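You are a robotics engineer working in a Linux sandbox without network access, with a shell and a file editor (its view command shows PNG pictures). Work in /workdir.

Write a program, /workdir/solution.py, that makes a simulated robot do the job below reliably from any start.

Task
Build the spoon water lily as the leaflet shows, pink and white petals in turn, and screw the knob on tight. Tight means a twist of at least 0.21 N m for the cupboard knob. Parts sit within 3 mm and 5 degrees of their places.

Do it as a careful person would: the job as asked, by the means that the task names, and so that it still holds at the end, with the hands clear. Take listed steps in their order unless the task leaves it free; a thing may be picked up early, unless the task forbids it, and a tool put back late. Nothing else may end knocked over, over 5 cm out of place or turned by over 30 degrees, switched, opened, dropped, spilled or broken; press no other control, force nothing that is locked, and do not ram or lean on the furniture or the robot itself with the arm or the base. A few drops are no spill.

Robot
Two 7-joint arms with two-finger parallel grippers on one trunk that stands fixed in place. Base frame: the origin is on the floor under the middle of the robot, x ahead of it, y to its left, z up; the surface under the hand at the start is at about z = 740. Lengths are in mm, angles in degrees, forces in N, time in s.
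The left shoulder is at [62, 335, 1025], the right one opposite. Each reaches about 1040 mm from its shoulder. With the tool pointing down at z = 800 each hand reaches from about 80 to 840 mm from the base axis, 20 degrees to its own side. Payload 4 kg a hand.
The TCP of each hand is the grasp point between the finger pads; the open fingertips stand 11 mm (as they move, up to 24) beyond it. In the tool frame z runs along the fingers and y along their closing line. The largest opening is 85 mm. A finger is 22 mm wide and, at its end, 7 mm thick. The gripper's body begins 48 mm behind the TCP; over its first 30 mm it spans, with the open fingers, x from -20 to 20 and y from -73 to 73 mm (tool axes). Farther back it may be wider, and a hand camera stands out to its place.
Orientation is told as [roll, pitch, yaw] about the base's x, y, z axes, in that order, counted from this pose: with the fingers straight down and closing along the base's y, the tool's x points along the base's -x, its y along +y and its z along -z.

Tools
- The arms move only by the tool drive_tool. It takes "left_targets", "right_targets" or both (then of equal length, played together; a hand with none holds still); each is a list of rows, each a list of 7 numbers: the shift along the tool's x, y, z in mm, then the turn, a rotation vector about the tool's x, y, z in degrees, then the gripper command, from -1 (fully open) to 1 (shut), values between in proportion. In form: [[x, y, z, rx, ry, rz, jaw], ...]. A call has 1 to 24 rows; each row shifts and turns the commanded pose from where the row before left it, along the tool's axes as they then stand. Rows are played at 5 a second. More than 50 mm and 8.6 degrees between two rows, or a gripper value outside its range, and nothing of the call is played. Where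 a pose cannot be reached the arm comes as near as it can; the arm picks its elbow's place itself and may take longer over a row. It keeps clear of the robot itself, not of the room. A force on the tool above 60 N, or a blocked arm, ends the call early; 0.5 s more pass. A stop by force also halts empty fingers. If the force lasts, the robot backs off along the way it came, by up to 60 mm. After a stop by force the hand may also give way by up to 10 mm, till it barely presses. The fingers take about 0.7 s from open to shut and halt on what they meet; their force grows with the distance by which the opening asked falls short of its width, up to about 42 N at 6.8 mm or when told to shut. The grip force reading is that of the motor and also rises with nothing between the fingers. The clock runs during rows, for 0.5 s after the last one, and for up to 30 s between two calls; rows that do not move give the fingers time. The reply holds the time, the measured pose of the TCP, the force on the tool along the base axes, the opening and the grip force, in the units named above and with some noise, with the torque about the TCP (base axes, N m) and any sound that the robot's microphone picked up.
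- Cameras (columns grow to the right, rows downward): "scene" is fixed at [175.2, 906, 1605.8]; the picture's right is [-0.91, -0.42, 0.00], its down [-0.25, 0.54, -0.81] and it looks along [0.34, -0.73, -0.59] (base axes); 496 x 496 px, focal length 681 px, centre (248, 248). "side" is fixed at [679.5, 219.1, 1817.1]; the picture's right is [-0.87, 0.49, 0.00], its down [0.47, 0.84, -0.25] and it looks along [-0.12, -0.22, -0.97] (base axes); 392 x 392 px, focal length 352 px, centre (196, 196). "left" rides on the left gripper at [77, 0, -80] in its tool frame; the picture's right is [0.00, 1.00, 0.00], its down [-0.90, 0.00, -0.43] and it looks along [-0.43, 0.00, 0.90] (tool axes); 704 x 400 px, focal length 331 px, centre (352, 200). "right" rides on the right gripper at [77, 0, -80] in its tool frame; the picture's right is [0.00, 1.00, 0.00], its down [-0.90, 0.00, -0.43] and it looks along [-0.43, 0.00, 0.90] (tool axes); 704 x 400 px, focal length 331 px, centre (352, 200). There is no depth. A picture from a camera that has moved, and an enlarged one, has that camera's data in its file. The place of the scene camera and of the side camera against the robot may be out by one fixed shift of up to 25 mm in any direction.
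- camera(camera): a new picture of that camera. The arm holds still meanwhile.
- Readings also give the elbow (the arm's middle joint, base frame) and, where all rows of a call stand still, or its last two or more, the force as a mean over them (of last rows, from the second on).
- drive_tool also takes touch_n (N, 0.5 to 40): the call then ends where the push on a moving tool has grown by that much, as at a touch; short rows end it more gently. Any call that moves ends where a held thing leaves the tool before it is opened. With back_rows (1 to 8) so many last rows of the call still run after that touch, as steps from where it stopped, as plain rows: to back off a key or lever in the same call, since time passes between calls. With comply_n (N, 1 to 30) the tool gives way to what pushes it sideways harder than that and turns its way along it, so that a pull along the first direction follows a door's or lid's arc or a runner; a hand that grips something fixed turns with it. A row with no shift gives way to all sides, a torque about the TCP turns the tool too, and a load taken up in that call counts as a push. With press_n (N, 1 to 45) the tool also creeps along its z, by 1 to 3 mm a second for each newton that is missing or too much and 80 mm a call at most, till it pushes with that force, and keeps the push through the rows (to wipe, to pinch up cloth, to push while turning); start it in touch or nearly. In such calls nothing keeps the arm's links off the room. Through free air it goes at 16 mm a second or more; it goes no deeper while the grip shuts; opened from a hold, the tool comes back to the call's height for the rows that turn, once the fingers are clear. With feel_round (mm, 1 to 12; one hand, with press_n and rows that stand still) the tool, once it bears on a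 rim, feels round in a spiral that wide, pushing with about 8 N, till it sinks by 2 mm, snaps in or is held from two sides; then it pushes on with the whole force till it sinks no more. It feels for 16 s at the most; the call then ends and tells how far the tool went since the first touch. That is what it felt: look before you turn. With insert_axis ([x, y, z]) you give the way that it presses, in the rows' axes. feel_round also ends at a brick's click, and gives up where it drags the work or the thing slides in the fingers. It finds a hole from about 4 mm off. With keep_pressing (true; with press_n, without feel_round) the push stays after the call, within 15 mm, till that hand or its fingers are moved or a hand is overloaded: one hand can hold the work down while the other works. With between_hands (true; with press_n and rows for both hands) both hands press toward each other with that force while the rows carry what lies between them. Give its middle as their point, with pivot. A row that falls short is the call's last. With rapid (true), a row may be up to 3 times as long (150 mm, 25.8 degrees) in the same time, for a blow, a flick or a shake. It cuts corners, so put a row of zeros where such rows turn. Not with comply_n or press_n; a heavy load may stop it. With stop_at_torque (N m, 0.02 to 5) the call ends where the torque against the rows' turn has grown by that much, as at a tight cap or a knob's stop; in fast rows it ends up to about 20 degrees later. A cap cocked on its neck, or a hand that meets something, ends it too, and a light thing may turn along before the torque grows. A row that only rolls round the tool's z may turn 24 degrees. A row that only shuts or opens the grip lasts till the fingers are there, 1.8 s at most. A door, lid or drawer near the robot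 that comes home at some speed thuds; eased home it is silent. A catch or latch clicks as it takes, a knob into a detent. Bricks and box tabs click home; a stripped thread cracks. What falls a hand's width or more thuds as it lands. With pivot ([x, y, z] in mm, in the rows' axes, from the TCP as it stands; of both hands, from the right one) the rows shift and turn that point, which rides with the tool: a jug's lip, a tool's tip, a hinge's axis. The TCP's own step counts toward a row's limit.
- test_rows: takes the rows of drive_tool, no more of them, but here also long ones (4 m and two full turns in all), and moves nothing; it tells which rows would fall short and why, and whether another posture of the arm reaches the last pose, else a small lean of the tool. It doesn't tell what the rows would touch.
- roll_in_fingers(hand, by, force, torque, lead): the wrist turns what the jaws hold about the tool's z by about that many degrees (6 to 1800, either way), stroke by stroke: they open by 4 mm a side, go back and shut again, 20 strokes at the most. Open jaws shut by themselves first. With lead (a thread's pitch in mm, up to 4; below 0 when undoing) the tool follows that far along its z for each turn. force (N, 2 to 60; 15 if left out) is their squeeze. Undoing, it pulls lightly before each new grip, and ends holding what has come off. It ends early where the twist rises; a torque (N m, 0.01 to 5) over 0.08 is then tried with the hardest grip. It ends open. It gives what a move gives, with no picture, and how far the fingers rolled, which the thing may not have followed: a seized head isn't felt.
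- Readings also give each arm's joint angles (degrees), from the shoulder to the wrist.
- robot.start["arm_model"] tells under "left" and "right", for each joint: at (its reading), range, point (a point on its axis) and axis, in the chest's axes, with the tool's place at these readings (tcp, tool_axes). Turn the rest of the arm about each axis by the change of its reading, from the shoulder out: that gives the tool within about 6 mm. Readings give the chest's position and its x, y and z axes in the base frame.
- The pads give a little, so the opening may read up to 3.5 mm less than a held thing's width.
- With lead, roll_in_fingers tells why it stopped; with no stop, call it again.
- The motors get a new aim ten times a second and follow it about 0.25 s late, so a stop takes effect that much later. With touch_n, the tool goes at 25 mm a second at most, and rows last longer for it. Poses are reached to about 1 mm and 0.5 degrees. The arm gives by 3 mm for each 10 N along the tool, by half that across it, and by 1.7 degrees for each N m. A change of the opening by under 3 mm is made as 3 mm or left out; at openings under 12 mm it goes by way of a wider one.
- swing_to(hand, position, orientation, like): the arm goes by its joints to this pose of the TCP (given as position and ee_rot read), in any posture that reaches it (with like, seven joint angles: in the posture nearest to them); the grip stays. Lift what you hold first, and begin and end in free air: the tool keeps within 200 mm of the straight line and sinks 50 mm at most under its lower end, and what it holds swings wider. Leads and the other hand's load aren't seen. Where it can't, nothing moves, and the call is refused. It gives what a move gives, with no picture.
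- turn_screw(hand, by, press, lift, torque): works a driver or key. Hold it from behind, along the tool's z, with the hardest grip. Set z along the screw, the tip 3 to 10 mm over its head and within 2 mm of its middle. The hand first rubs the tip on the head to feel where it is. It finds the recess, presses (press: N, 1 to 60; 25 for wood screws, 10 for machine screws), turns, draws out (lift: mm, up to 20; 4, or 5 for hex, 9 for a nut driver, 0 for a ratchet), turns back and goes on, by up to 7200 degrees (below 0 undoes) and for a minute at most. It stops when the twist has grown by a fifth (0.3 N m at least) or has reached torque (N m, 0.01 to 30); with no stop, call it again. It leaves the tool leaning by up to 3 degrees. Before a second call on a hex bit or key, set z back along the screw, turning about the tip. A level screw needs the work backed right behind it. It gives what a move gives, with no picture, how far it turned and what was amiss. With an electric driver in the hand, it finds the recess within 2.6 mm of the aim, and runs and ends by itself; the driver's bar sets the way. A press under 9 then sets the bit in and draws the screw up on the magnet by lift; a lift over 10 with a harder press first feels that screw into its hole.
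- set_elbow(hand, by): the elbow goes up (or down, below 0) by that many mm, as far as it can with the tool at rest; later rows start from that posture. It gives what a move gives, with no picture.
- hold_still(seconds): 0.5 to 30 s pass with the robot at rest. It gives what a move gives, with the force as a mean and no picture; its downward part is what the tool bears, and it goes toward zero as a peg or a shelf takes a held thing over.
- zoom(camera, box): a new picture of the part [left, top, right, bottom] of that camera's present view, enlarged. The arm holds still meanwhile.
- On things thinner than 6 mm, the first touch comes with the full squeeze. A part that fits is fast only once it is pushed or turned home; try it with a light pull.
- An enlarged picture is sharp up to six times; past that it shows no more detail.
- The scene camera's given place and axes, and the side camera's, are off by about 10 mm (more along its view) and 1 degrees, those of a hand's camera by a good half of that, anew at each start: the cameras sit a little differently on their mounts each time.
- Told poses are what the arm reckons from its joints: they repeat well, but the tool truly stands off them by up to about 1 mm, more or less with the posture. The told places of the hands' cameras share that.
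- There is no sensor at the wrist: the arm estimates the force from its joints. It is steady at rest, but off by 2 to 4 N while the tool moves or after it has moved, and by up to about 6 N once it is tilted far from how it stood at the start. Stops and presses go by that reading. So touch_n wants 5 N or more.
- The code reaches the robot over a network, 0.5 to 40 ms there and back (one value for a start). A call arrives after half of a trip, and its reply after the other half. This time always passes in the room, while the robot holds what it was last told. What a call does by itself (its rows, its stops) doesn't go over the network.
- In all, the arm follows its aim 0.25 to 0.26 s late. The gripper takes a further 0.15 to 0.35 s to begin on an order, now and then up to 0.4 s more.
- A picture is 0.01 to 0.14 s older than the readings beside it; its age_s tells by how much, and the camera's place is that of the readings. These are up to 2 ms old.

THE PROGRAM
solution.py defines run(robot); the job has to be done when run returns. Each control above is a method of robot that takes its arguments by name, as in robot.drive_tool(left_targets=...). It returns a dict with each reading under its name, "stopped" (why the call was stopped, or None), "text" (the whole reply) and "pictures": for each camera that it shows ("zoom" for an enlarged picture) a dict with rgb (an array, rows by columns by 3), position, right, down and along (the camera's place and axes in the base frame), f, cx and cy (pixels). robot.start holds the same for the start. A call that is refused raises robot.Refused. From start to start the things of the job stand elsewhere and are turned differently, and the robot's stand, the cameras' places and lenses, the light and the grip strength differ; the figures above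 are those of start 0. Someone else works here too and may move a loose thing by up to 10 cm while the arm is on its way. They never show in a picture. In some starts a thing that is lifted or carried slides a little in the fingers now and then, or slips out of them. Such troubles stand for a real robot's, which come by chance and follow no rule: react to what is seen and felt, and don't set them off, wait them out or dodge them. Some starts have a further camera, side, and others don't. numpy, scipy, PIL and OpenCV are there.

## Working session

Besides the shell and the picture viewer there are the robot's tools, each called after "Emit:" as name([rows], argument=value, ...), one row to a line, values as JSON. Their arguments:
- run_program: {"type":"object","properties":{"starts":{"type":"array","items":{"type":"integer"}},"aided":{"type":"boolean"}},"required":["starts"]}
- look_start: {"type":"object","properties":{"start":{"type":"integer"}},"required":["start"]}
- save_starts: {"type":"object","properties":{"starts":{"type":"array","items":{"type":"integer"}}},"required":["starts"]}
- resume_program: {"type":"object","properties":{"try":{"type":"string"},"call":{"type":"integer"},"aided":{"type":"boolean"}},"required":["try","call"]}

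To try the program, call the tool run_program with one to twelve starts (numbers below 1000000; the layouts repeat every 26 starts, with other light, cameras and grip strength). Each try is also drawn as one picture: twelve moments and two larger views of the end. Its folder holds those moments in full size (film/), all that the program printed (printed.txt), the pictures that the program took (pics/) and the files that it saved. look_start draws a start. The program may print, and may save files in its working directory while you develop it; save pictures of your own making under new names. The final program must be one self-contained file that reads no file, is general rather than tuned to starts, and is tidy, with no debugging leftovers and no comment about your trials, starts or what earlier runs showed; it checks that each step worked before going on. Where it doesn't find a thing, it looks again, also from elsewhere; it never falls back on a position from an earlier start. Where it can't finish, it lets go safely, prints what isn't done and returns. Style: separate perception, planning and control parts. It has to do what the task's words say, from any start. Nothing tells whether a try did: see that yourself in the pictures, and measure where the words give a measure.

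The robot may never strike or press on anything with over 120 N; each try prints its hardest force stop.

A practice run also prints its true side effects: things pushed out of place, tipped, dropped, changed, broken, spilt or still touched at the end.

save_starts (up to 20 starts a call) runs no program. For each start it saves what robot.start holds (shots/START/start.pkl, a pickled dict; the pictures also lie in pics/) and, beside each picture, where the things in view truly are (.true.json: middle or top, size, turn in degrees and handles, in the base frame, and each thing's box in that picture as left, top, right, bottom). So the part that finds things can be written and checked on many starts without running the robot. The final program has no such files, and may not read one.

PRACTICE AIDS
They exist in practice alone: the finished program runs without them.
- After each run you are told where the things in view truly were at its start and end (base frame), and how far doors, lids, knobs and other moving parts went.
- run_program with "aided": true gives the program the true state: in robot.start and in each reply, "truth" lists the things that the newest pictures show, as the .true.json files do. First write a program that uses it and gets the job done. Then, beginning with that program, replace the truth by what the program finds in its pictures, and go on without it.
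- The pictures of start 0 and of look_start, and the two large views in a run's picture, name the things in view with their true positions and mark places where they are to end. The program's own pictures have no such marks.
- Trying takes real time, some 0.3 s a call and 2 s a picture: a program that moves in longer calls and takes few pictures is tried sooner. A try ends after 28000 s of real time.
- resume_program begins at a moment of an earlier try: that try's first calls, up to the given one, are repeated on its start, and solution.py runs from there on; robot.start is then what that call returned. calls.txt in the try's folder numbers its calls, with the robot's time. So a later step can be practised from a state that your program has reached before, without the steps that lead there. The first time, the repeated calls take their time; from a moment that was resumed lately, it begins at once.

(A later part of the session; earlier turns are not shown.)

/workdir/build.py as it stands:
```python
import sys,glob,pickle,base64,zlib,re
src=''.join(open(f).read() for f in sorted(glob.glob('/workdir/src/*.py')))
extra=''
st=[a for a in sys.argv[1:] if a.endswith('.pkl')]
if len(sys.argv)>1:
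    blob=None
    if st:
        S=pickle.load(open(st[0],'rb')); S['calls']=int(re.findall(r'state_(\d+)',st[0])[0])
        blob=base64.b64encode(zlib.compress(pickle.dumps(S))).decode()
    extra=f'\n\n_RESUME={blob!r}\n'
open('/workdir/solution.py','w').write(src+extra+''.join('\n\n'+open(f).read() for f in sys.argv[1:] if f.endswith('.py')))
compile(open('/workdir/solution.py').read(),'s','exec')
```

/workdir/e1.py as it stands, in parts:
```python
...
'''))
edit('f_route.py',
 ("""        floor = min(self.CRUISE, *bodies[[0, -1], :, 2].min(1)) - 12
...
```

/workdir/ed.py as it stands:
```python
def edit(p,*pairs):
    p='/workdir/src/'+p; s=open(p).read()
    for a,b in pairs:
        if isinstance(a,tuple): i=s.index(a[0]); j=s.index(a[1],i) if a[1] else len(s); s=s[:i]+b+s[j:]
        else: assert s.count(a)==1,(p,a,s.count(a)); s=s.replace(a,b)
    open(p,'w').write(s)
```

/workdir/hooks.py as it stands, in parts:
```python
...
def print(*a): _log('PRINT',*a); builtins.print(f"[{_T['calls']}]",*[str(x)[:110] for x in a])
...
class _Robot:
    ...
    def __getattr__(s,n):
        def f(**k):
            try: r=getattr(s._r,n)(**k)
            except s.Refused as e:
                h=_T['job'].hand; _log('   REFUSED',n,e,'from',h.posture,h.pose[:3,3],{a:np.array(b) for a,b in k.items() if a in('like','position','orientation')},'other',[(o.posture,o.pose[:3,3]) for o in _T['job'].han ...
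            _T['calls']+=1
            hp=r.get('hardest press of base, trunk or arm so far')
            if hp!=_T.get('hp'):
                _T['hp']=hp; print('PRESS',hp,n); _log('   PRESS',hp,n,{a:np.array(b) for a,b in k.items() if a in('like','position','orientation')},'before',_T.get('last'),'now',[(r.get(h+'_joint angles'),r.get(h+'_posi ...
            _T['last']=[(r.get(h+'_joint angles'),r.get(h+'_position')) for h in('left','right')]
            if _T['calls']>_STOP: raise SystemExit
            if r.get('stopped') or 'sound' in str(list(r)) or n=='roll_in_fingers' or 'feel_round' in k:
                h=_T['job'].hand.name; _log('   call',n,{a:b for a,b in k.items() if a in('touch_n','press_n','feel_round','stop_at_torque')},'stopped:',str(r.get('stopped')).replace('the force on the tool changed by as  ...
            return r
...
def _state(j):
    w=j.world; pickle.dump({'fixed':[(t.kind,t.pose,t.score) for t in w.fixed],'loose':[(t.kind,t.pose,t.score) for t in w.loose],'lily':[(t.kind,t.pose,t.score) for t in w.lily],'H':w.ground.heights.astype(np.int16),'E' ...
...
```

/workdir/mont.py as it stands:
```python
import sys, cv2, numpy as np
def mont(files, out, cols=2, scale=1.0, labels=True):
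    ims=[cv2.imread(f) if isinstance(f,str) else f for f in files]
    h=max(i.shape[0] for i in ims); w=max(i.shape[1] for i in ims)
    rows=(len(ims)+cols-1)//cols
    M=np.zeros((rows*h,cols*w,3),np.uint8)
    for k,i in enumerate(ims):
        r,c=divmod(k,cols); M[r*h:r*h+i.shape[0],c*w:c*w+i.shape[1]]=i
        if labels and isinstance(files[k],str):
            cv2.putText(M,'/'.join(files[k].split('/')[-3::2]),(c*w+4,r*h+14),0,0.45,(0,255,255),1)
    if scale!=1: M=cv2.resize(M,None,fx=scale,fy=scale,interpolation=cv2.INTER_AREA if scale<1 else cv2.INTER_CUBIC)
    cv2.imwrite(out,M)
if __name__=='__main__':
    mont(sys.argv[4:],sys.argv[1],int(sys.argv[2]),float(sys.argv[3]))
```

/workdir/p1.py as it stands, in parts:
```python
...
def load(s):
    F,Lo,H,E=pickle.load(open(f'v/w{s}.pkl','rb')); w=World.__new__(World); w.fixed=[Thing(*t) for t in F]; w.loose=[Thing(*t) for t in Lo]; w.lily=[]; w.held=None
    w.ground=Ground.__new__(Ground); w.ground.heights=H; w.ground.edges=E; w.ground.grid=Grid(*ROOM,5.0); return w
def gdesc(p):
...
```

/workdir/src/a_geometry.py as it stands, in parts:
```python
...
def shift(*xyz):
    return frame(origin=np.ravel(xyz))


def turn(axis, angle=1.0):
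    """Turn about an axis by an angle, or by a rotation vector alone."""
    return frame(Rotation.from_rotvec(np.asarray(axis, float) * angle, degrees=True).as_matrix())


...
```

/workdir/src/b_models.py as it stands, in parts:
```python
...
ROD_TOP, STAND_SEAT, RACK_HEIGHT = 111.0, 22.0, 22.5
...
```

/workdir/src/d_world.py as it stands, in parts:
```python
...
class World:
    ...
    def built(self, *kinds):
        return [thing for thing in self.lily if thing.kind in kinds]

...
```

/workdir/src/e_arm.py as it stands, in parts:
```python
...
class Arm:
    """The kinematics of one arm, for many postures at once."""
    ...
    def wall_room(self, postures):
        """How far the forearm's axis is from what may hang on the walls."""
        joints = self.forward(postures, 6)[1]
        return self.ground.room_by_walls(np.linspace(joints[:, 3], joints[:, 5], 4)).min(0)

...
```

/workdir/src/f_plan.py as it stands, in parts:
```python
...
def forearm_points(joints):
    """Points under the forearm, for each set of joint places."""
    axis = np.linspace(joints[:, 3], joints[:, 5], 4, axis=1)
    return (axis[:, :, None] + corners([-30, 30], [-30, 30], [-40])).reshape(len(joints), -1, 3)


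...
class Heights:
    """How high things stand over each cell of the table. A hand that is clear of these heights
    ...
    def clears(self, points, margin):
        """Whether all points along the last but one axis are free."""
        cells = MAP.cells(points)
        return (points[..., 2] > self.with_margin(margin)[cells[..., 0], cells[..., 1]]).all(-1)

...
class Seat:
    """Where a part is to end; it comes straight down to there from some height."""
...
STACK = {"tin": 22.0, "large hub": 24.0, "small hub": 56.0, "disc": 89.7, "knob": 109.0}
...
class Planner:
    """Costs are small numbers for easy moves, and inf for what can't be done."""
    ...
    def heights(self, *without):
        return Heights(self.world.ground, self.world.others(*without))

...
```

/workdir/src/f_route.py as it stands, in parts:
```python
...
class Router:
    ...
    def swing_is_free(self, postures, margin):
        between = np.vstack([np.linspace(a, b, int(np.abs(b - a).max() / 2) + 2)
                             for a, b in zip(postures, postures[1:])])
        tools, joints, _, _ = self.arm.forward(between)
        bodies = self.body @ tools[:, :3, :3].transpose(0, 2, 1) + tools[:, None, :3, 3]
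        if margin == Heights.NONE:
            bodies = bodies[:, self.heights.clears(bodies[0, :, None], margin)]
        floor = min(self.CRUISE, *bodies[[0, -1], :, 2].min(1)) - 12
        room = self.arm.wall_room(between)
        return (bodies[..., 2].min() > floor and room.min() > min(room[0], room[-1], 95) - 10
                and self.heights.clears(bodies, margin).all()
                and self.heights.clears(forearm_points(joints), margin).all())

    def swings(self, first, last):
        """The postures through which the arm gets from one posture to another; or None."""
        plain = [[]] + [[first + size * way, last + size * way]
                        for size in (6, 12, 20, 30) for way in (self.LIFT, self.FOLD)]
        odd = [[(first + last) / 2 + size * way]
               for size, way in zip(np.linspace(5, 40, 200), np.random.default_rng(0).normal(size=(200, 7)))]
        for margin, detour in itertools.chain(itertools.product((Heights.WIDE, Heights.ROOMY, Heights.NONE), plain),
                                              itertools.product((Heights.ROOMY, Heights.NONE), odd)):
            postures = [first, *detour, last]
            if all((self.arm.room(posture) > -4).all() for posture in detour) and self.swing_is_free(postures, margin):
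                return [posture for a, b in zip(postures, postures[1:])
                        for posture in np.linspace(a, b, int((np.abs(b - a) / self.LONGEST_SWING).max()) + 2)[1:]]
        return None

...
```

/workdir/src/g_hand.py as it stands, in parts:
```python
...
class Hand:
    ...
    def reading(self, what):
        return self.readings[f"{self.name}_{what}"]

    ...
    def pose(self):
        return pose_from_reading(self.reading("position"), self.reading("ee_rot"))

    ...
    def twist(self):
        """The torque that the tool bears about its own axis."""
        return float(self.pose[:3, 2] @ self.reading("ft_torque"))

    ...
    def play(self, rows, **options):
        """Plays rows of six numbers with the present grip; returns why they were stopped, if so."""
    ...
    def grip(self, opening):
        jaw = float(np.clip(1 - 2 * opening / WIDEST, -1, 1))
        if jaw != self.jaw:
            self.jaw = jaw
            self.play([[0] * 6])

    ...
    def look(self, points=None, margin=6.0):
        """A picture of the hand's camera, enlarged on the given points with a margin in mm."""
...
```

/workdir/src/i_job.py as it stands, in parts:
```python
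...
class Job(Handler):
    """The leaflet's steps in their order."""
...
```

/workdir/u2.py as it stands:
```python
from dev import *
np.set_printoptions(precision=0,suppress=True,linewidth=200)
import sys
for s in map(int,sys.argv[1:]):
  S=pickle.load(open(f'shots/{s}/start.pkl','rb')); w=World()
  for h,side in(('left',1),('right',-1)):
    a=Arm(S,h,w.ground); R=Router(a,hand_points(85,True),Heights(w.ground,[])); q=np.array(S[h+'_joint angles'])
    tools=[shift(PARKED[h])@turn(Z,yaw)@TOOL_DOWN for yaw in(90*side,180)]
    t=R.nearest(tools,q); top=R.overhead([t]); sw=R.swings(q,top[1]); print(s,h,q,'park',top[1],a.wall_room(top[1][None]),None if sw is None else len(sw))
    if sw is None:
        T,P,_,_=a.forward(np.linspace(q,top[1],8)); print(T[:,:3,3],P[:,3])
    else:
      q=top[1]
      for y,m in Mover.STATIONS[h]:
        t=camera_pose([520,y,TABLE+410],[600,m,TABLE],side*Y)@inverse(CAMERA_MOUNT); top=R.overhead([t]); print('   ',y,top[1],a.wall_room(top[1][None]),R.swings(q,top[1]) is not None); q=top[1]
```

```bash
cd /workdir && python - <<'E'
from ed import edit
edit('f_route.py',
(("        if margin == Heights.NONE:\n            bodies","    def swings("),'''        points = np.hstack([bodies, forearm_points(joints)])
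        if margin == Heights.NONE:
            points = points[:, self.heights.clears(points[0, :, None], margin)]
        floor, room = min(self.CRUISE, *bodies[[0, -1], :, 2].min(1)) - 12, self.arm.wall_room(between)
        return (bodies[..., 2].min() > floor and room.min() > min(room[0], room[-1], 95) - 10
                and self.heights.clears(points, margin).all())

'''))
E
sed -i 's/w.ground.edges=E;/w.ground.edges=E; w.ground.walls=E[E[:,2]<-450];/' p1.py; time python u2.py $(seq 0 45) | grep -E "None|False|park" | awk '{print $NF}' | sort | uniq -c; python u2.py 29 | head -3;  sed -n '1,/^def lying_poses/p' src/d_find.py; sed -n '/^def sightings/,/^class Ground/p' src/d_find.py; cat src/d_world.py
```

```text
     20 1
     10 2
      3 3
     57 4
      2 5
29 left [135. -36.  76.  92.  35.  96. 122.] park [-64.  -1. -50. 125.  -1.  56. 105.] [79.] 5
    470 [  17.   20.   15.   93.   32.   63. -110.] [127.] True
    280 [  28.   26.    0.   81.   30.   79. -127.] [169.] True


# ======================================================================================
# Perception: finding the things on the table
# ======================================================================================

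@dataclass
class Looks:
    """How a kind of thing shows from above and how it may lie."""
    count: int
    contrast: tuple             # the mix of light, red and yellow in which it stands out
    outline: tuple              # length and breadth
    red: tuple                  # its tones against the table's: least and most
    yellow: tuple
    turns: tuple = (0,)         # the turns against its outline that are worth a try
    rests: tuple = ((0, 0),)    # pitch, and height over the table


FOUND, SURE = 0.5, 0.77         # the least score of a fit that counts as a find, and as beyond doubt
SPOON_WAYS = (0, -20, 20, 180, 160, 200), ((25, 0), (5, 15), (193.5, 0))
LOOKS = {
    "stand": Looks(1, (-0.5, 0, -1), (119, 119), (-0.35, 0.1), (-0.7, -0.08)),
    "long rack": Looks(1, (-0.2, 0, -1), (80, 230), (-0.3, 0.1), (-0.6, -0.05), (0, -4, 4)),
    "short rack": Looks(1, (-0.2, 0, -1), (80, 146), (-0.3, 0.1), (-0.6, -0.05), (0, -4, 4)),
    "tin": Looks(1, (0, -1, 0), (112, 112), (-2.0, -0.25), (-0.6, 0.4), (0, 6, 12)),
    "large hub": Looks(1, (0, 2.5, 1.5), (76, 76), (0.03, 0.45), (-0.1, 0.5), (0, 11, 22, 34)),
    "small hub": Looks(1, (0, 2.5, 1.5), (56, 56), (0.03, 0.45), (-0.1, 0.5), (0, 15, 30, 45)),
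    "disc": Looks(1, (0, 0, 1), (52, 52), (-0.2, 0.25), (0.08, 3.0)),
    "knob": Looks(1, (0, 0.8, 0.6), (32, 32), (0.1, 1.5), (0.1, 3.0), (0, 15, 30)),
    "pink spoon": Looks(4, (0, 1.3, -0.7), (55, 38), (0.12, 1.0), (-0.6, -0.05), *SPOON_WAYS),
    "white spoon": Looks(4, (0.5, 0, -1.6), (55, 38), (-0.25, 0.06), (-0.6, -0.05), *SPOON_WAYS),
    "teaspoon": Looks(6, (0, 0.4, -0.8), (41, 28), (0.0, 0.9), (-1.8, -0.35), *SPOON_WAYS),
}


@dataclass(eq=False)
class Thing:
    kind: str
    pose: np.ndarray
    score: float = 0.0

    @property
    def solid(self):
        return SHAPES[self.kind]

    @property
    def points(self):
        return place(self.pose, self.solid.points)

    @property
    def middle(self):
        return place(self.pose, self.solid.middle)

    @property
    def centre(self):
        return place(self.pose, centre_of(self.kind))


def gap_between(thing, pose):
    """How far the points of a thing are, at the most, from where this pose puts them."""
    return np.linalg.norm(place(pose, thing.solid.points) - thing.points, axis=1).max()


class Grid:
    """Square cells over the table."""

    def __init__(self, low, high, cell):
        self.low, self.cell = np.array(low, float), cell
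        self.shape = tuple(np.ceil((high - self.low) / cell).astype(int))

    def points(self, z):
        cells = np.indices(self.shape).transpose(1, 2, 0)
        return np.dstack([self.low + (cells + 0.5) * self.cell, np.full(self.shape, z)])

    def cells(self, points):
        return np.clip(((points[..., :2] - self.low) / self.cell).astype(int), 0, np.array(self.shape) - 1)


class TopView:
    """The tones that some views show, redrawn as from straight above."""

    CELL = 2.0

    def __init__(self, views, z=TABLE + 12):
        rim = np.vstack([view.at_height(corners(*zip((0, 0), view.size), [0])[:, :2], z) for view in views])
        low, high = np.clip([rim.min(0)[:2], rim.max(0)[:2]], *ROOM)
        self.points = Grid(low, high + 4 * self.CELL, self.CELL).points(z)
        total, count = 0.0, 0
        for view in views:
            seen = view.overlooks(self.points)
            total, count = total + (view.tones(self.points) - view.table_tones) * seen[..., None], count + seen
        self.tones = (total / np.maximum(count, 1)[..., None]).astype(np.float32)
        self.seen = cv2.erode((count > 0).astype(np.uint8), np.ones((5, 5), np.uint8))

    def match(self, contrast, line, angles, blur):
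        """The best places and turns for a line that has more of the contrast on its left."""
        blur /= self.CELL
        slopes = np.stack(np.gradient(cv2.GaussianBlur(self.tones @ np.float32(contrast), (0, 0), blur)))
        slopes *= self.seen / np.sqrt((slopes ** 2).sum(0) + (0.035 / blur) ** 2)
        responses = []
        for angle in angles:
            turned = place(turn(Z, angle), line) / self.CELL
            spots, index = along_segments(turned[:-1], turned[1:], 0.5)
            inward = np.cross(Z, unit(np.diff(turned, axis=0)))[index] / len(index)
            reach = int(np.abs(spots).max()) + 2
            kernels = np.zeros((2 * reach + 1, 2 * reach + 1, 3), np.float32)
            np.add.at(kernels, tuple((spots[:, :2].round().astype(int) + reach).T), inward)
            responses.append(sum(cv2.filter2D(slopes[k], -1, kernels[..., k], borderType=cv2.BORDER_CONSTANT)
                                 for k in (0, 1)))
        best, which = np.max(responses, axis=0), np.argmax(responses, axis=0)
        peaks = np.argwhere((best == cv2.dilate(best, np.ones((21, 21), np.uint8))) & (best > 0.4))
        peaks = sorted(map(tuple, peaks), key=lambda cell: -best[cell])
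        return [(self.points[cell], angles[which[cell]]) for cell in peaks]

    def spot(self, kind):
        looks = LOOKS[kind]
        if "rack" in kind:
            line, angles = corners([-1, 1], [-1, 1], [0])[[0, 2, 3, 1, 0]], range(0, 180, 5)
        else:
            line, angles = ring(1, 0)[[*range(32), 0]], range(0, 180, 15 if "spoon" in kind else 180)
        return self.match(looks.contrast, line * [*looks.outline, 0] / 2, angles, min(looks.outline) / 18)


def hub_for(kind):
    return "small hub" if kind == "teaspoon" else "large hub"


def centre_of(kind):
    """The point of a thing that lies in the middle of its outline."""
    solid = SHAPES[kind]
    return solid.bowl[:3, 3] if isinstance(solid, Spoon) else solid.middle * [1, 1, 0] + 12 * Z


def lying_poses(kind, view, point, angle):
def sightings(view, kinds, known):
    """Loose things of these kinds in a view, other than the known things."""
    top, found = TopView([view]), []
    for kind in kinds:
        covers = [thing for thing in known if "rack" not in thing.kind or "rack" in kind]
        spots = ((point, angle) for point, angle in top.spot(kind)
                 if not any(stands_in_line(thing, point, view) for thing in covers))
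        guesses = (lying_poses(kind, view, *spot) for spot in spots)
        likely = (poses for poses in guesses if has_colour(kind, poses[0], view))
        found += [fit_lying(kind, poses, [view], (2, 1.2, 0.8, 0.5), covers)
                  for poses in itertools.islice(likely, LOOKS[kind].count + 3)]
    return [(thing, view) for thing in found if thing.score > FOUND]


def same_place(a, b):
    """Whether two sightings must be of one thing."""
    if ("rack" in a.kind) != ("rack" in b.kind):
        return False
    return np.linalg.norm((a.centre - b.centre)[:2]) < 0.35 * (LOOKS[a.kind].outline[1] + LOOKS[b.kind].outline[1])


def merged(found, views, known):
    """The best sightings, as many of each kind as are still missing, fitted to all views at once."""
    chosen = []
    for thing, view in sorted(found, key=lambda sighting: -sighting[0].score):
        have = known + [other for other, _ in chosen]
        if (sum(other.kind == thing.kind for other in have) < LOOKS[thing.kind].count
                and not any(same_place(thing, other) for other, _ in chosen)):
            chosen.append((thing, view))
    return [refit_lying(thing, view, [view for view in views if view.frames(thing.points).any()], (2.5, 1.5, 1),
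                        known + [other for other, _ in chosen if other is not thing]) for thing, view in chosen]


def find_leaflet(views):
    edge = np.array([[0.0, 210, 0], [0, -210, 0]])
    guesses = [shift(*point[:2], TABLE) @ turn(Z, angle) @ shift(0, aside, 0)
               for point, angle in TopView(views).match((0, 0, -1), edge, range(-40, 41, 2), 3)[:8]
               for aside in (-30, 0, 30)]
    fit = guesses and best_fit(SHAPES["leaflet"], guesses, views, [15, 30, 3, 0.5, 2, 4], (10, 5, 3, 2))
    return [Thing("leaflet", fit.pose, fit.score)] if fit and fit.score > FOUND else []


def largest_patch(mask):
    _, labels, stats, _ = cv2.connectedComponentsWithStats(mask.astype(np.uint8))
    return labels == 1 + stats[1:, cv2.CC_STAT_AREA].argmax()


def opened(mask, size):
    return cv2.morphologyEx(mask.astype(np.uint8), cv2.MORPH_OPEN, np.ones((size, size), np.uint8)) > 0


class Ground:


# ======================================================================================
# Perception: what is known of the table
# ======================================================================================

class World:
    """The loose things, the lily as far as it is built, and what else stands in the way."""

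    def __init__(self):
        self.fixed, self.loose, self.lily, self.ground = [], [], [], Ground()
        self.held = None        # the thing in the fingers, in the tool's frame

    @property
    def things(self):
        return self.fixed + self.loose + self.lily

    @property
    def crown(self):
        """The topmost of the parts on the rod."""
        return [thing for thing in self.lily if "spoon" not in thing.kind][-1]

    def others(self, *things):
        return [thing for thing in self.things if thing not in things]

    def lying(self, *kinds):
        return [thing for thing in self.loose if thing.kind in kinds]

    def built(self, *kinds):
        return [thing for thing in self.lily if thing.kind in kinds]

    def missing(self):
        known = [thing.kind for thing in [*self.things, self.held] if thing]
        return [kind for kind, looks in LOOKS.items() if known.count(kind) < looks.count]

    def survey(self, views):
        """Takes in views that cover the whole table."""
        self.fixed = find_leaflet(views) or self.fixed
        self.review(views)
        self.ground.measure(views, self.things)

    def review(self, views):
        """Follows the things in new views: forgets those that have left, and adds those newly seen."""
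        if self.lily and self.seen_at(self.crown, views) is None:
            self.follow_lily(views)
        for thing in list(self.loose):
            pose = self.seen_at(thing, views)
            if pose is None:
                self.loose.remove(thing)
            elif gap_between(thing, pose) > 4:
                thing.pose = settled(thing.kind, pose)
        kinds = self.missing()
        if kinds:
            found = [sighting for view in views for sighting in sightings(view, kinds, self.things)]
            for thing in merged(found, views, self.things):
                self.loose.append(thing)
                self.ground.explain(thing)

    def seen_at(self, thing, views):
        """A thing's pose as far as the views tell, or None if it is no longer at its place."""
        others = as_obstacles(self.others(thing))
        views = [view for view in views if view.shows(thing.points, others).mean() > 0.8]
        if not views:
            return thing.pose
        fit = fit_solid(thing.solid, thing.pose, views, lying_slack(thing.kind, 1.5), (2, 1.2, 0.9), others, 2.0)
        return fit.pose if fit.score > 0.4 and gap_between(thing, fit.pose) < 7 else None

    def follow_lily(self, views, load=()):
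        """Looks for the lily round its last place; returns whether it is found."""
        crown = self.crown
        spots = [spot for spot, _ in TopView(views, crown.centre[2]).spot(crown.kind)
                 if np.linalg.norm(spot - crown.centre) < 140]
        guesses = [shift(spot - crown.centre) @ crown.pose @ turn(Z, angle - LOOKS[crown.kind].turns[-1] / 2)
                   for spot in spots[:3] for angle in LOOKS[crown.kind].turns]
        fit = best_fit(crown.solid, [crown.pose, *guesses], views, lying_slack(crown.kind, 4), (5, 2, 1.2, 0.8),
                       [*as_obstacles(self.others(*self.lily)), *load])
        if fit.score > FOUND:
            self.move_lily(crown, fit.pose)
        return fit.score > FOUND

    def move_lily(self, part, pose):
        """The lily follows one of its parts to a new place; a hub's petals also turn with it."""
        turned = pose @ inverse(part.pose)
        moved = shift((pose - part.pose)[:3, 3])
        for thing in self.lily:
            rides = thing is part or ("spoon" in thing.kind and hub_for(thing.kind) == part.kind)
            thing.pose = (turned if rides else moved) @ thing.pose
real	0m9.832s
user	0m9.715s
sys	0m0.328s
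```

```bash
cd /workdir
cat > ex16.py <<'E'
STEPS=(["stand"],["tin"],["large hub"],["small hub"],["disc"],["knob"])
_sf=seats_for
def seats_for(kind,world):
    if kind!='small hub': return _sf(kind,world)
    stand,=world.built('stand'); entry=ROD_TOP-STACK[kind]
    return [Seat(shift(stand.pose[:3,3]+STACK[kind]*Z)@turn(Z,a),entry+12,entry,stand) for a in range(0,360,30)]
Planner.clearing_pick=lambda s:None
def _tighten(self):
    hand=self.hand; R=[]
    def step(tag,d=1.5):
        hand.play([[0,0,0,0,0,d]]+[[0]*6]*3); R.append((tag,hand.twist,hand.opening,hand.reading('grip_force'),*hand.force,*hand.reading('ft_torque'),*hand.pose[:3,3],*hand.posture))
    def pic(n): cv2.imwrite(f'k_{n}.jpg',hand.look().rgb[:,:,::-1])
    _state(self)
    for _ in range(8): step(0)
    hand.grip(0); pic(0)
    for _ in range(26): step(1)
    pic(1); hand.grip(self.grasp.opening)
    for _ in range(6): step(2)
    pickle.dump(R,open('twist.pkl','wb')); return 0.3
Job.tighten=_tighten
Job.confirm=(lambda old: lambda s,t,seat: s.world.lily.append(t) if t.kind=='knob' else old(s,t,seat))(Job.confirm)
E
sed -i "s/            hp=r.get('hardest press of base, trunk or arm so far')/            hp=r.get('hardest press of base, trunk or arm so far',_T.get('hp'))/" hooks.py; python build.py hooks.py ex16.py
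```

```text
(no output)
```

Emit:
run_program(starts=[36,38,34,29])

```text
start 36: the program ran to its end; ended at 726 s after 372 calls; force stops 0; side effects: none; picture: runs/038_start36/film.png
truly, at the start (base frame, mm): lily stand middle [443.0, 15.0, 795.0], turned 157.0 degrees; tart tin middle [515.0, -272.0, 748.0], turned -93.0 degrees; large hub middle [536.0, -389.0, 756.0], turned -91.0 degrees; soup spoon middle [457.0, 303.0, 743.0], turned -3.0 degrees; soup spoon middle [712.0, 199.0, 743.0], turned 30.0 degrees; soup spoon middle [413.0, 195.0, 743.0], turned -167.0 degrees; soup spoon middle [594.0, -77.0, 743.0], turned -53.0 degrees; soup spoon middle [794.0, 366.0, 743.0], turned -146.0 degrees; soup spoon middle [545.0, 182.0, 743.0], turned 177.0 degrees; soup spoon middle [688.0, -2.0, 743.0], turned 104.0 degrees; soup spoon middle [600.0, 23.0, 743.0], turned 132.0 degrees; small hub middle [666.0, -455.0, 761.0], turned -153.0 degrees; teaspoon middle [694.0, -178.0, 742.0], turned 100.0 degrees; teaspoon middle [387.0, -413.0, 742.0], turned 180.0 degrees; teaspoon middle [830.0, -480.0, 742.0], turned 47.0 degrees; teaspoon middle [425.0, -109.0, 742.0], turned -40.0 degrees
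truly, at the end (base frame, mm): lily stand middle [443.0, 15.0, 795.0], turned 156.0 degrees; tart tin middle [443.0, 15.0, 770.0], turned -110.0 degrees; large hub middle [443.0, 16.0, 780.0], turned -91.0 degrees; soup spoon middle [457.0, 303.0, 743.0], turned -3.0 degrees; soup spoon middle [712.0, 199.0, 743.0], turned 30.0 degrees; soup spoon middle [413.0, 195.0, 743.0], turned -167.0 degrees; soup spoon middle [594.0, -77.0, 743.0], turned -53.0 degrees; soup spoon middle [794.0, 366.0, 743.0], turned -146.0 degrees; soup spoon middle [545.0, 182.0, 743.0], turned 177.0 degrees; soup spoon middle [688.0, -2.0, 743.0], turned 104.0 degrees; soup spoon middle [600.0, 23.0, 743.0], turned 132.0 degrees; small hub middle [443.0, 15.0, 818.0], turned 119.0 degrees; teaspoon middle [694.0, -178.0, 742.0], turned 100.0 degrees; teaspoon middle [387.0, -413.0, 742.0], turned 180.0 degrees; teaspoon middle [830.0, -480.0, 742.0], turned 47.0 degrees; teaspoon middle [425.0, -109.0, 742.0], turned -40.0 degrees
[370] The lily is built, and its knob is tightened with about 0.30 N m.

start 38: the program ran to its end; ended at 524 s after 361 calls; force stops 0; side effects: none; picture: runs/038_start38/film.png
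truly, at the start (base frame, mm): lily stand middle [601.0, -194.0, 795.0], turned -3.0 degrees; tart tin middle [470.0, -384.0, 748.0], turned 10.0 degrees; large hub middle [440.0, -551.0, 756.0], turned 21.0 degrees; soup spoon middle [464.0, 234.0, 743.0], turned 164.0 degrees; soup spoon middle [664.0, -41.0, 743.0], turned -93.0 degrees; soup spoon middle [581.0, 181.0, 761.0], turned 2.0 degrees; soup spoon middle [364.0, 56.0, 743.0], turned -147.0 degrees; soup spoon middle [600.0, 69.0, 763.0], turned 51.0 degrees; soup spoon middle [842.0, 127.0, 743.0], turned 83.0 degrees; soup spoon middle [466.0, -131.0, 743.0], turned 78.0 degrees; soup spoon middle [767.0, 175.0, 743.0], turned 135.0 degrees; small hub middle [616.0, -539.0, 761.0], turned 148.0 degrees; teaspoon middle [761.0, -53.0, 742.0], turned 121.0 degrees; teaspoon middle [668.0, -359.0, 765.0], turned -176.0 degrees; teaspoon middle [672.0, -410.0, 765.0], turned -176.0 degrees; teaspoon middle [470.0, -260.0, 742.0], turned 128.0 degrees
truly, at the end (base frame, mm): lily stand middle [601.0, -193.0, 795.0], turned -3.0 degrees; tart tin middle [601.0, -194.0, 770.0], turned 18.0 degrees; large hub middle [601.0, -194.0, 780.0], turned -150.0 degrees; soup spoon middle [464.0, 234.0, 743.0], turned 164.0 degrees; soup spoon middle [664.0, -41.0, 743.0], turned -93.0 degrees; soup spoon middle [581.0, 181.0, 761.0], turned 2.0 degrees; soup spoon middle [364.0, 56.0, 743.0], turned -147.0 degrees; soup spoon middle [600.0, 69.0, 763.0], turned 51.0 degrees; soup spoon middle [842.0, 127.0, 743.0], turned 83.0 degrees; soup spoon middle [466.0, -131.0, 743.0], turned 78.0 degrees; soup spoon middle [767.0, 175.0, 743.0], turned 135.0 degrees; small hub middle [602.0, -193.0, 818.0], turned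 60.0 degrees; teaspoon middle [761.0, -53.0, 742.0], turned 121.0 degrees; teaspoon middle [668.0, -359.0, 765.0], turned -176.0 degrees; teaspoon middle [672.0, -410.0, 765.0], turned -176.0 degrees; teaspoon middle [470.0, -260.0, 742.0], turned 128.0 degrees
[268] Trying again: the disc is no longer where it was.
[274] Trying again: the disc is no longer where it was.
[280] Trying again: the disc is no longer where it was.
[285] Trying again: the disc is no longer where it was.
[289] Trying again: the disc is no longer where it was.
[295] Trying again: the disc is no longer where it was.
[299] Trying again: the disc is no longer where it was.
[303] Trying again: the disc is no longer where it was.
[310] Trying again: the disc is no longer where it was.
[316] Trying again: the disc is no longer where it was.
[321] Trying again: the disc is no longer where it was.
[328] Trying again: the disc is no longer where it was.
[351] Trying again: the disc is no longer where it was.
[357] Trying again: the disc is no longer where it was.
[358] Stopped: a step keeps failing. Not built in: pink spoon, white spoon, teaspoon, disc, knob.

start 34: the program ran to its end; ended at 732 s after 371 calls; force stops 0; side effects: none; picture: runs/038_start34/film.png
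truly, at the start (base frame, mm): lily stand middle [612.0, 20.0, 795.0], turned 176.0 degrees; tart tin middle [586.0, -238.0, 748.0], turned -85.0 degrees; large hub middle [560.0, -370.0, 756.0], turned 55.0 degrees; soup spoon middle [586.0, 406.0, 743.0], turned -145.0 degrees; soup spoon middle [628.0, 305.0, 767.0], turned -180.0 degrees; soup spoon middle [702.0, 498.0, 743.0], turned -47.0 degrees; soup spoon middle [635.0, 146.0, 743.0], turned -44.0 degrees; soup spoon middle [770.0, 156.0, 743.0], turned 124.0 degrees; soup spoon middle [735.0, 358.0, 743.0], turned -75.0 degrees; soup spoon middle [732.0, 245.0, 767.0], turned 0.0 degrees; soup spoon middle [886.0, 341.0, 743.0], turned -164.0 degrees; small hub middle [418.0, -166.0, 761.0], turned 73.0 degrees; teaspoon middle [682.0, -53.0, 742.0], turned -106.0 degrees; teaspoon middle [690.0, -446.0, 742.0], turned 98.0 degrees; teaspoon middle [810.0, -321.0, 742.0], turned -15.0 degrees; teaspoon middle [426.0, 27.0, 742.0], turned -54.0 degrees
truly, at the end (base frame, mm): lily stand middle [613.0, 24.0, 795.0], turned 167.0 degrees; tart tin middle [612.0, 25.0, 770.0], turned -117.0 degrees; large hub middle [612.0, 24.0, 780.0], turned -85.0 degrees; soup spoon middle [586.0, 406.0, 743.0], turned -145.0 degrees; soup spoon middle [628.0, 305.0, 767.0], turned -180.0 degrees; soup spoon middle [702.0, 498.0, 743.0], turned -47.0 degrees; soup spoon middle [635.0, 146.0, 743.0], turned -44.0 degrees; soup spoon middle [770.0, 156.0, 743.0], turned 124.0 degrees; soup spoon middle [735.0, 358.0, 743.0], turned -75.0 degrees; soup spoon middle [732.0, 245.0, 767.0], turned 0.0 degrees; soup spoon middle [886.0, 341.0, 743.0], turned -164.0 degrees; small hub middle [614.0, 24.0, 818.0], turned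 58.0 degrees; teaspoon middle [682.0, -53.0, 742.0], turned -106.0 degrees; teaspoon middle [690.0, -446.0, 742.0], turned 98.0 degrees; teaspoon middle [810.0, -321.0, 742.0], turned -15.0 degrees; teaspoon middle [426.0, 27.0, 742.0], turned -54.0 degrees
[369] The lily is built, and its knob is tightened with about 0.30 N m.

start 29: the program ran to its end; ended at 817 s after 427 calls; force stops 0; side effects: none; picture: runs/038_start29/film.png
truly, at the start (base frame, mm): lily stand middle [387.0, 89.0, 795.0], turned -146.0 degrees; tart tin middle [452.0, -273.0, 748.0], turned -110.0 degrees; large hub middle [481.0, -503.0, 756.0], turned 8.0 degrees; soup spoon middle [397.0, 357.0, 743.0], turned -73.0 degrees; soup spoon middle [715.0, 0.0, 743.0], turned 176.0 degrees; soup spoon middle [446.0, 227.0, 743.0], turned 5.0 degrees; soup spoon middle [774.0, 233.0, 743.0], turned 66.0 degrees; soup spoon middle [660.0, 295.0, 761.0], turned -101.0 degrees; soup spoon middle [682.0, 205.0, 767.0], turned 0.0 degrees; soup spoon middle [557.0, 247.0, 743.0], turned -81.0 degrees; soup spoon middle [653.0, -102.0, 743.0], turned -51.0 degrees; small hub middle [694.0, -458.0, 761.0], turned 68.0 degrees; teaspoon middle [565.0, -147.0, 742.0], turned -98.0 degrees; teaspoon middle [669.0, -365.0, 760.0], turned 131.0 degrees; teaspoon middle [290.0, -311.0, 742.0], turned -45.0 degrees; teaspoon middle [635.0, -443.0, 742.0], turned -171.0 degrees
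truly, at the end (base frame, mm): lily stand middle [386.0, 89.0, 795.0], turned -154.0 degrees; tart tin middle [386.0, 89.0, 770.0], turned -134.0 degrees; large hub middle [387.0, 90.0, 780.0], turned -8.0 degrees; soup spoon middle [397.0, 357.0, 743.0], turned -73.0 degrees; soup spoon middle [715.0, 0.0, 743.0], turned 176.0 degrees; soup spoon middle [446.0, 227.0, 743.0], turned 5.0 degrees; soup spoon middle [774.0, 233.0, 743.0], turned 66.0 degrees; soup spoon middle [660.0, 295.0, 761.0], turned -101.0 degrees; soup spoon middle [682.0, 205.0, 767.0], turned 0.0 degrees; soup spoon middle [557.0, 247.0, 743.0], turned -81.0 degrees; soup spoon middle [653.0, -102.0, 743.0], turned -51.0 degrees; small hub middle [386.0, 90.0, 818.0], turned -8.0 degrees; teaspoon middle [565.0, -147.0, 742.0], turned -98.0 degrees; teaspoon middle [669.0, -365.0, 760.0], turned 131.0 degrees; teaspoon middle [290.0, -311.0, 742.0], turned -45.0 degrees; teaspoon middle [635.0, -443.0, 742.0], turned -171.0 degrees
[425] The lily is built, and its knob is tightened with about 0.30 N m.
```

```bash
cd /workdir && cat > u3.py <<'E'
import pickle,numpy as np,sys,cv2
np.set_printoptions(precision=2,suppress=True,linewidth=250)
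for d in sys.argv[1:]:
    R=np.array(pickle.load(open(d+'/twist.pkl','rb'))); f=R[R[:,0]==0,1]; g=R[R[:,0]==1]
    print(d,'post',R[8,-7:].round(),'z',R[8,12]); print(' free',f,'after',R[R[:,0]==2,1]); print(' tw  ',f.mean()-g[:,1]); print(' open',g[:,2]); print(' gf',g[0,3],'F',g[::5,4:7].round(1).tolist()); print(' z',g[::3,12])
E
python u3.py runs/038_start{36,34,29}; grep -h "roll_in\|insert" runs/038_start{36,34,29}/log.txt | grep -B1 roll_in| cut -c1-250; python mont.py v/m.png 3 0.7 runs/038_start{36,34,29}/k_0.jpg runs/038_start{36,34,29}/k_1.jpg; grep -A12 "TAKE.*disc" runs/038_start38/log.txt | head -24 | cut -c1-220
```

```text
runs/038_start36 post [ 47.  38.   9.  85.  -6.  58. -72.] z 876.4
 free [-0.14 -0.08 -0.01  0.08 -0.17  0.02 -0.09 -0.16] after [-0.2  -0.06 -0.03  0.04 -0.08 -0.  ]
 tw   [ 0.24  0.17  0.16  0.21  0.03  0.15  0.1   0.19  0.1   0.24  0.28 -0.04 -0.01  0.07  0.07  0.2   0.06  0.12  0.23  0.3   0.12  0.16  0.22  0.26  0.15  0.06]
 open [30.7 30.7 30.7 30.7 30.7 30.7 30.7 30.7 30.7 31.3 31.3 31.3 31.3 31.3 31.3 31.3 31.3 31.3 31.3 31.3 31.3 31.3 31.3 30.7 30.7 30.7]
 gf 23.8 F [[1.5, 1.0, -0.7], [1.1, 0.0, -0.7], [1.2, 0.3, -0.8], [2.2, 1.1, -0.8], [1.4, 1.1, -2.1], [-1.1, -0.9, -0.6]]
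 z [876.4 876.3 876.2 876.2 876.1 876.  876.  876.1 876.1]
runs/038_start34 post [ 36.  60.  13.  41. -12.  83. -96.] z 871.7
 free [-0.11 -0.15 -0.09 -0.15 -0.07  0.01 -0.13 -0.13] after [-0.11 -0.17 -0.06 -0.01 -0.09 -0.02]
 tw   [0.3  0.16 0.33 0.16 0.24 0.31 0.21 0.29 0.24 0.34 0.26 0.28 0.26 0.33 0.31 0.25 0.36 0.19 0.29 0.17 0.21 0.21 0.09 0.12 0.26 0.36]
 open [31.6 31.6 31.6 31.6 31.6 31.6 31.6 31.6 31.6 31.6 31.6 31.6 31.6 31.6 31.2 31.2 31.2 31.2 31.2 30.8 30.8 30.8 30.8 30.8 31.2 31.2]
 gf 26.7 F [[-4.4, -0.7, -0.1], [-3.2, 2.7, -0.8], [-3.0, 3.4, -0.5], [-3.0, -0.7, -0.3], [-2.9, 1.9, -1.0], [-0.2, 4.0, -0.5]]
 z [871.7 871.7 871.7 871.7 871.5 871.5 871.8 871.7 871.7]
runs/038_start29 post [ 50.  39.  -2.  83.   1.  58. -43.] z 878.0
 free [0.02 0.04 0.05 0.02 0.06 0.05 0.05 0.01] after [0.07 0.09 0.09 0.08 0.12 0.05]
 tw   [0.35 0.36 0.37 0.28 0.39 0.39 0.48 0.43 0.41 0.41 0.47 0.46 0.44 0.56 0.43 0.39 0.41 0.47 0.38 0.42 0.36 0.42 0.42 0.2  0.2  0.18]
 open [31.2 30.8 30.8 30.8 30.8 30.8 30.8 30.8 30.8 30.8 30.8 30.8 30.8 30.8 30.8 31.2 31.2 31.2 31.2 31.2 31.2 31.2 31.2 31.2 31.2 31.2]
 gf 29.0 F [[-0.6, 0.6, -0.1], [1.4, 1.9, 1.3], [-0.2, 0.8, 0.2], [0.2, -1.8, 4.1], [-1.2, 0.2, -0.5], [-2.3, -2.1, -0.3]]
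 z [878.  878.  877.9 877.9 877.9 877.8 877.8 877.7 877.6]
[317 463s]    insert slot None lean 0 d=[ 0.67 -0.43 -0.9 ] r=[-0.1 -0.2  0.1] F=[ 1.  -0.4  0.1]  
[318 463s]    call roll_in_fingers {} stopped: None {'fingers rolled': 810.0, 'strokes': 6} [441.8, 15.0, 879.9] [2.4, 0.0, -1.2] 46.8 [0.02, 0.37, 0.06]
[319 525s]    call roll_in_fingers {} stopped: None {'fingers rolled': 720.0, 'strokes': 5} [441.5, 14.8, 877.7] [0.7, 1.1, -0.6] 46.8 [-0.15, 0.21, 0.12]
[320 586s]    call roll_in_fingers {} stopped: the twist at the wrist rose to the torque asked for {'fingers rolled': 630.0, 'strokes': 6} [442.3, 15.0, 876.5] [0.9, 1.0, -0.4] 46.8 [-0.18, 0.29, 0.11]
--
[316 466s]    insert slot None lean 3 d=[-0.2  -1.3  -1.77] r=[-0.3  0.1 -0.1] F=[-0.4 -0.3 -0.4]  
[317 466s]    call roll_in_fingers {} stopped: None {'fingers rolled': 780.0, 'strokes': 5} [612.4, 19.3, 877.5] [-0.3, 2.7, -1.2] 46.8 [-0.41, 0.08, 0.07]
[318 529s]    call roll_in_fingers {} stopped: None {'fingers rolled': 730.0, 'strokes': 5} [612.9, 19.2, 874.5] [-0.9, 1.3, -1.5] 46.4 [-0.24, 0.03, 0.13]
[319 591s]    call roll_in_fingers {} stopped: the twist at the wrist rose to the torque asked for {'fingers rolled': 630.0, 'strokes': 6} [613.2, 19.7, 871.6] [-1.1, 1.6, -1.1] 45.6 [-0.2, -0.18, 0.09]
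--
[372 557s]    insert slot None lean 1 d=[ 0.5  -0.57 -0.13] r=[-0.4 -0.1  0.1] F=[1.  0.5 2.1]  
[373 557s]    call roll_in_fingers {} stopped: None {'fingers rolled': 840.0, 'strokes': 6} [386.3, 88.7, 881.1] [0.6, 1.1, 0.4] 46.0 [0.01, 0.18, -0.03]
[374 621s]    call roll_in_fingers {} stopped: None {'fingers rolled': 720.0, 'strokes': 5} [385.9, 89.0, 878.8] [-1.6, 0.2, 0.5] 46.8 [0.03, -0.25, 0.05]
[375 683s]    call roll_in_fingers {} stopped: the twist at the wrist rose to the torque asked for {'fingers rolled': 604.0, 'strokes': 6} [386.8, 89.2, 877.6] [-0.4, 0.9, 0.3] 46.8 [-0.08, -0.07, -0.08]
[261 385s] TAKE left disc [531.8 476.4 740.4] yaw-3.0 tilt0.0 pitch10 roll-17 w52 lean20 direct slot None cost 0.8
[268 400s]    review -disc [531.8 476.4 740.4] yaw-3.0 tilt0.0; +disc [513.8 503.  741.7] yaw-3.2 tilt0.0 s0.70
[268 400s] PRINT Trying again: the disc is no longer where it was.
[268 400s]    at left [-7. 38. -2. 85. 21. 66. 58.] [533. 474. 896.] open 64.4
[269 402s] TAKE left disc [513.8 503.  741.7] yaw-3.2 tilt0.0 pitch-0 roll-20 w52 lean20 direct slot None cost 0.5
[274 406s]    review -disc [513.8 503.  741.7] yaw-3.2 tilt0.0; +disc [534.3 496.7 745.9] yaw2.4 tilt0.0 s0.76
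[274 406s] PRINT Trying again: the disc is no longer where it was.
[274 406s]    at left [ -9.  30.  -2. 100.  27.  50.  83.] [514. 500. 896.] open 64.4
[275 408s] TAKE left disc [534.3 496.7 745.9] yaw2.4 tilt0.0 pitch-0 roll-20 w52 lean20 direct slot None cost 0.5
[280 412s]    review -disc [534.3 496.7 745.9] yaw2.4 tilt0.0; +disc [526.4 498.3 746.4] yaw1.5 tilt0.0 s0.73
[280 412s] PRINT Trying again: the disc is no longer where it was.
[280 412s]    at left [-8. 33. -1. 94. 25. 54. 79.] [534. 494. 895.] open 64.4
[281 414s] TAKE left disc [526.4 498.3 746.4] yaw1.5 tilt0.0 pitch10 roll-17 w52 lean20 direct slot None cost 0.5
[285 418s]    review -disc [526.4 498.3 746.4] yaw1.5 tilt0.0; +disc [514.6 493.2 744.4] yaw-1.4 tilt0.0 s0.73
[285 418s] PRINT Trying again: the disc is no longer where it was.
[285 418s]    at left [-9. 38. -0. 84. 20. 67. 58.] [527. 496. 896.] open 64.4
[286 420s] TAKE left disc [514.6 493.2 744.4] yaw-1.4 tilt0.0 pitch-10 roll-17 w52 lean20 direct slot None cost 0.8
[289 425s]    review -disc [514.6 493.2 744.4] yaw-1.4 tilt0.0; +disc [548.6 497.4 742.2] yaw-0.6 tilt0.0 s0.73
[289 425s] PRINT Trying again: the disc is no longer where it was.
[289 425s]    at left [-11.  25.  -1. 109.  27.  36. 111.] [514. 491. 896.] open 64.4
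[290 427s] TAKE left disc [548.6 497.4 742.2] yaw-0.6 tilt0.0 pitch10 roll-17 w52 lean20 direct slot None cost 0.5
[295 433s]    review -disc [548.6 497.4 742.2] yaw-0.6 tilt0.0; +disc [508.1 495.7 741.7] yaw-1.6 tilt0.0 s0.70
[295 433s] PRINT Trying again: the disc is no longer where it was.
[295 433s]    at left [-7. 40.  1. 80. 20. 68. 60.] [550. 495. 896.] open 64.4
```

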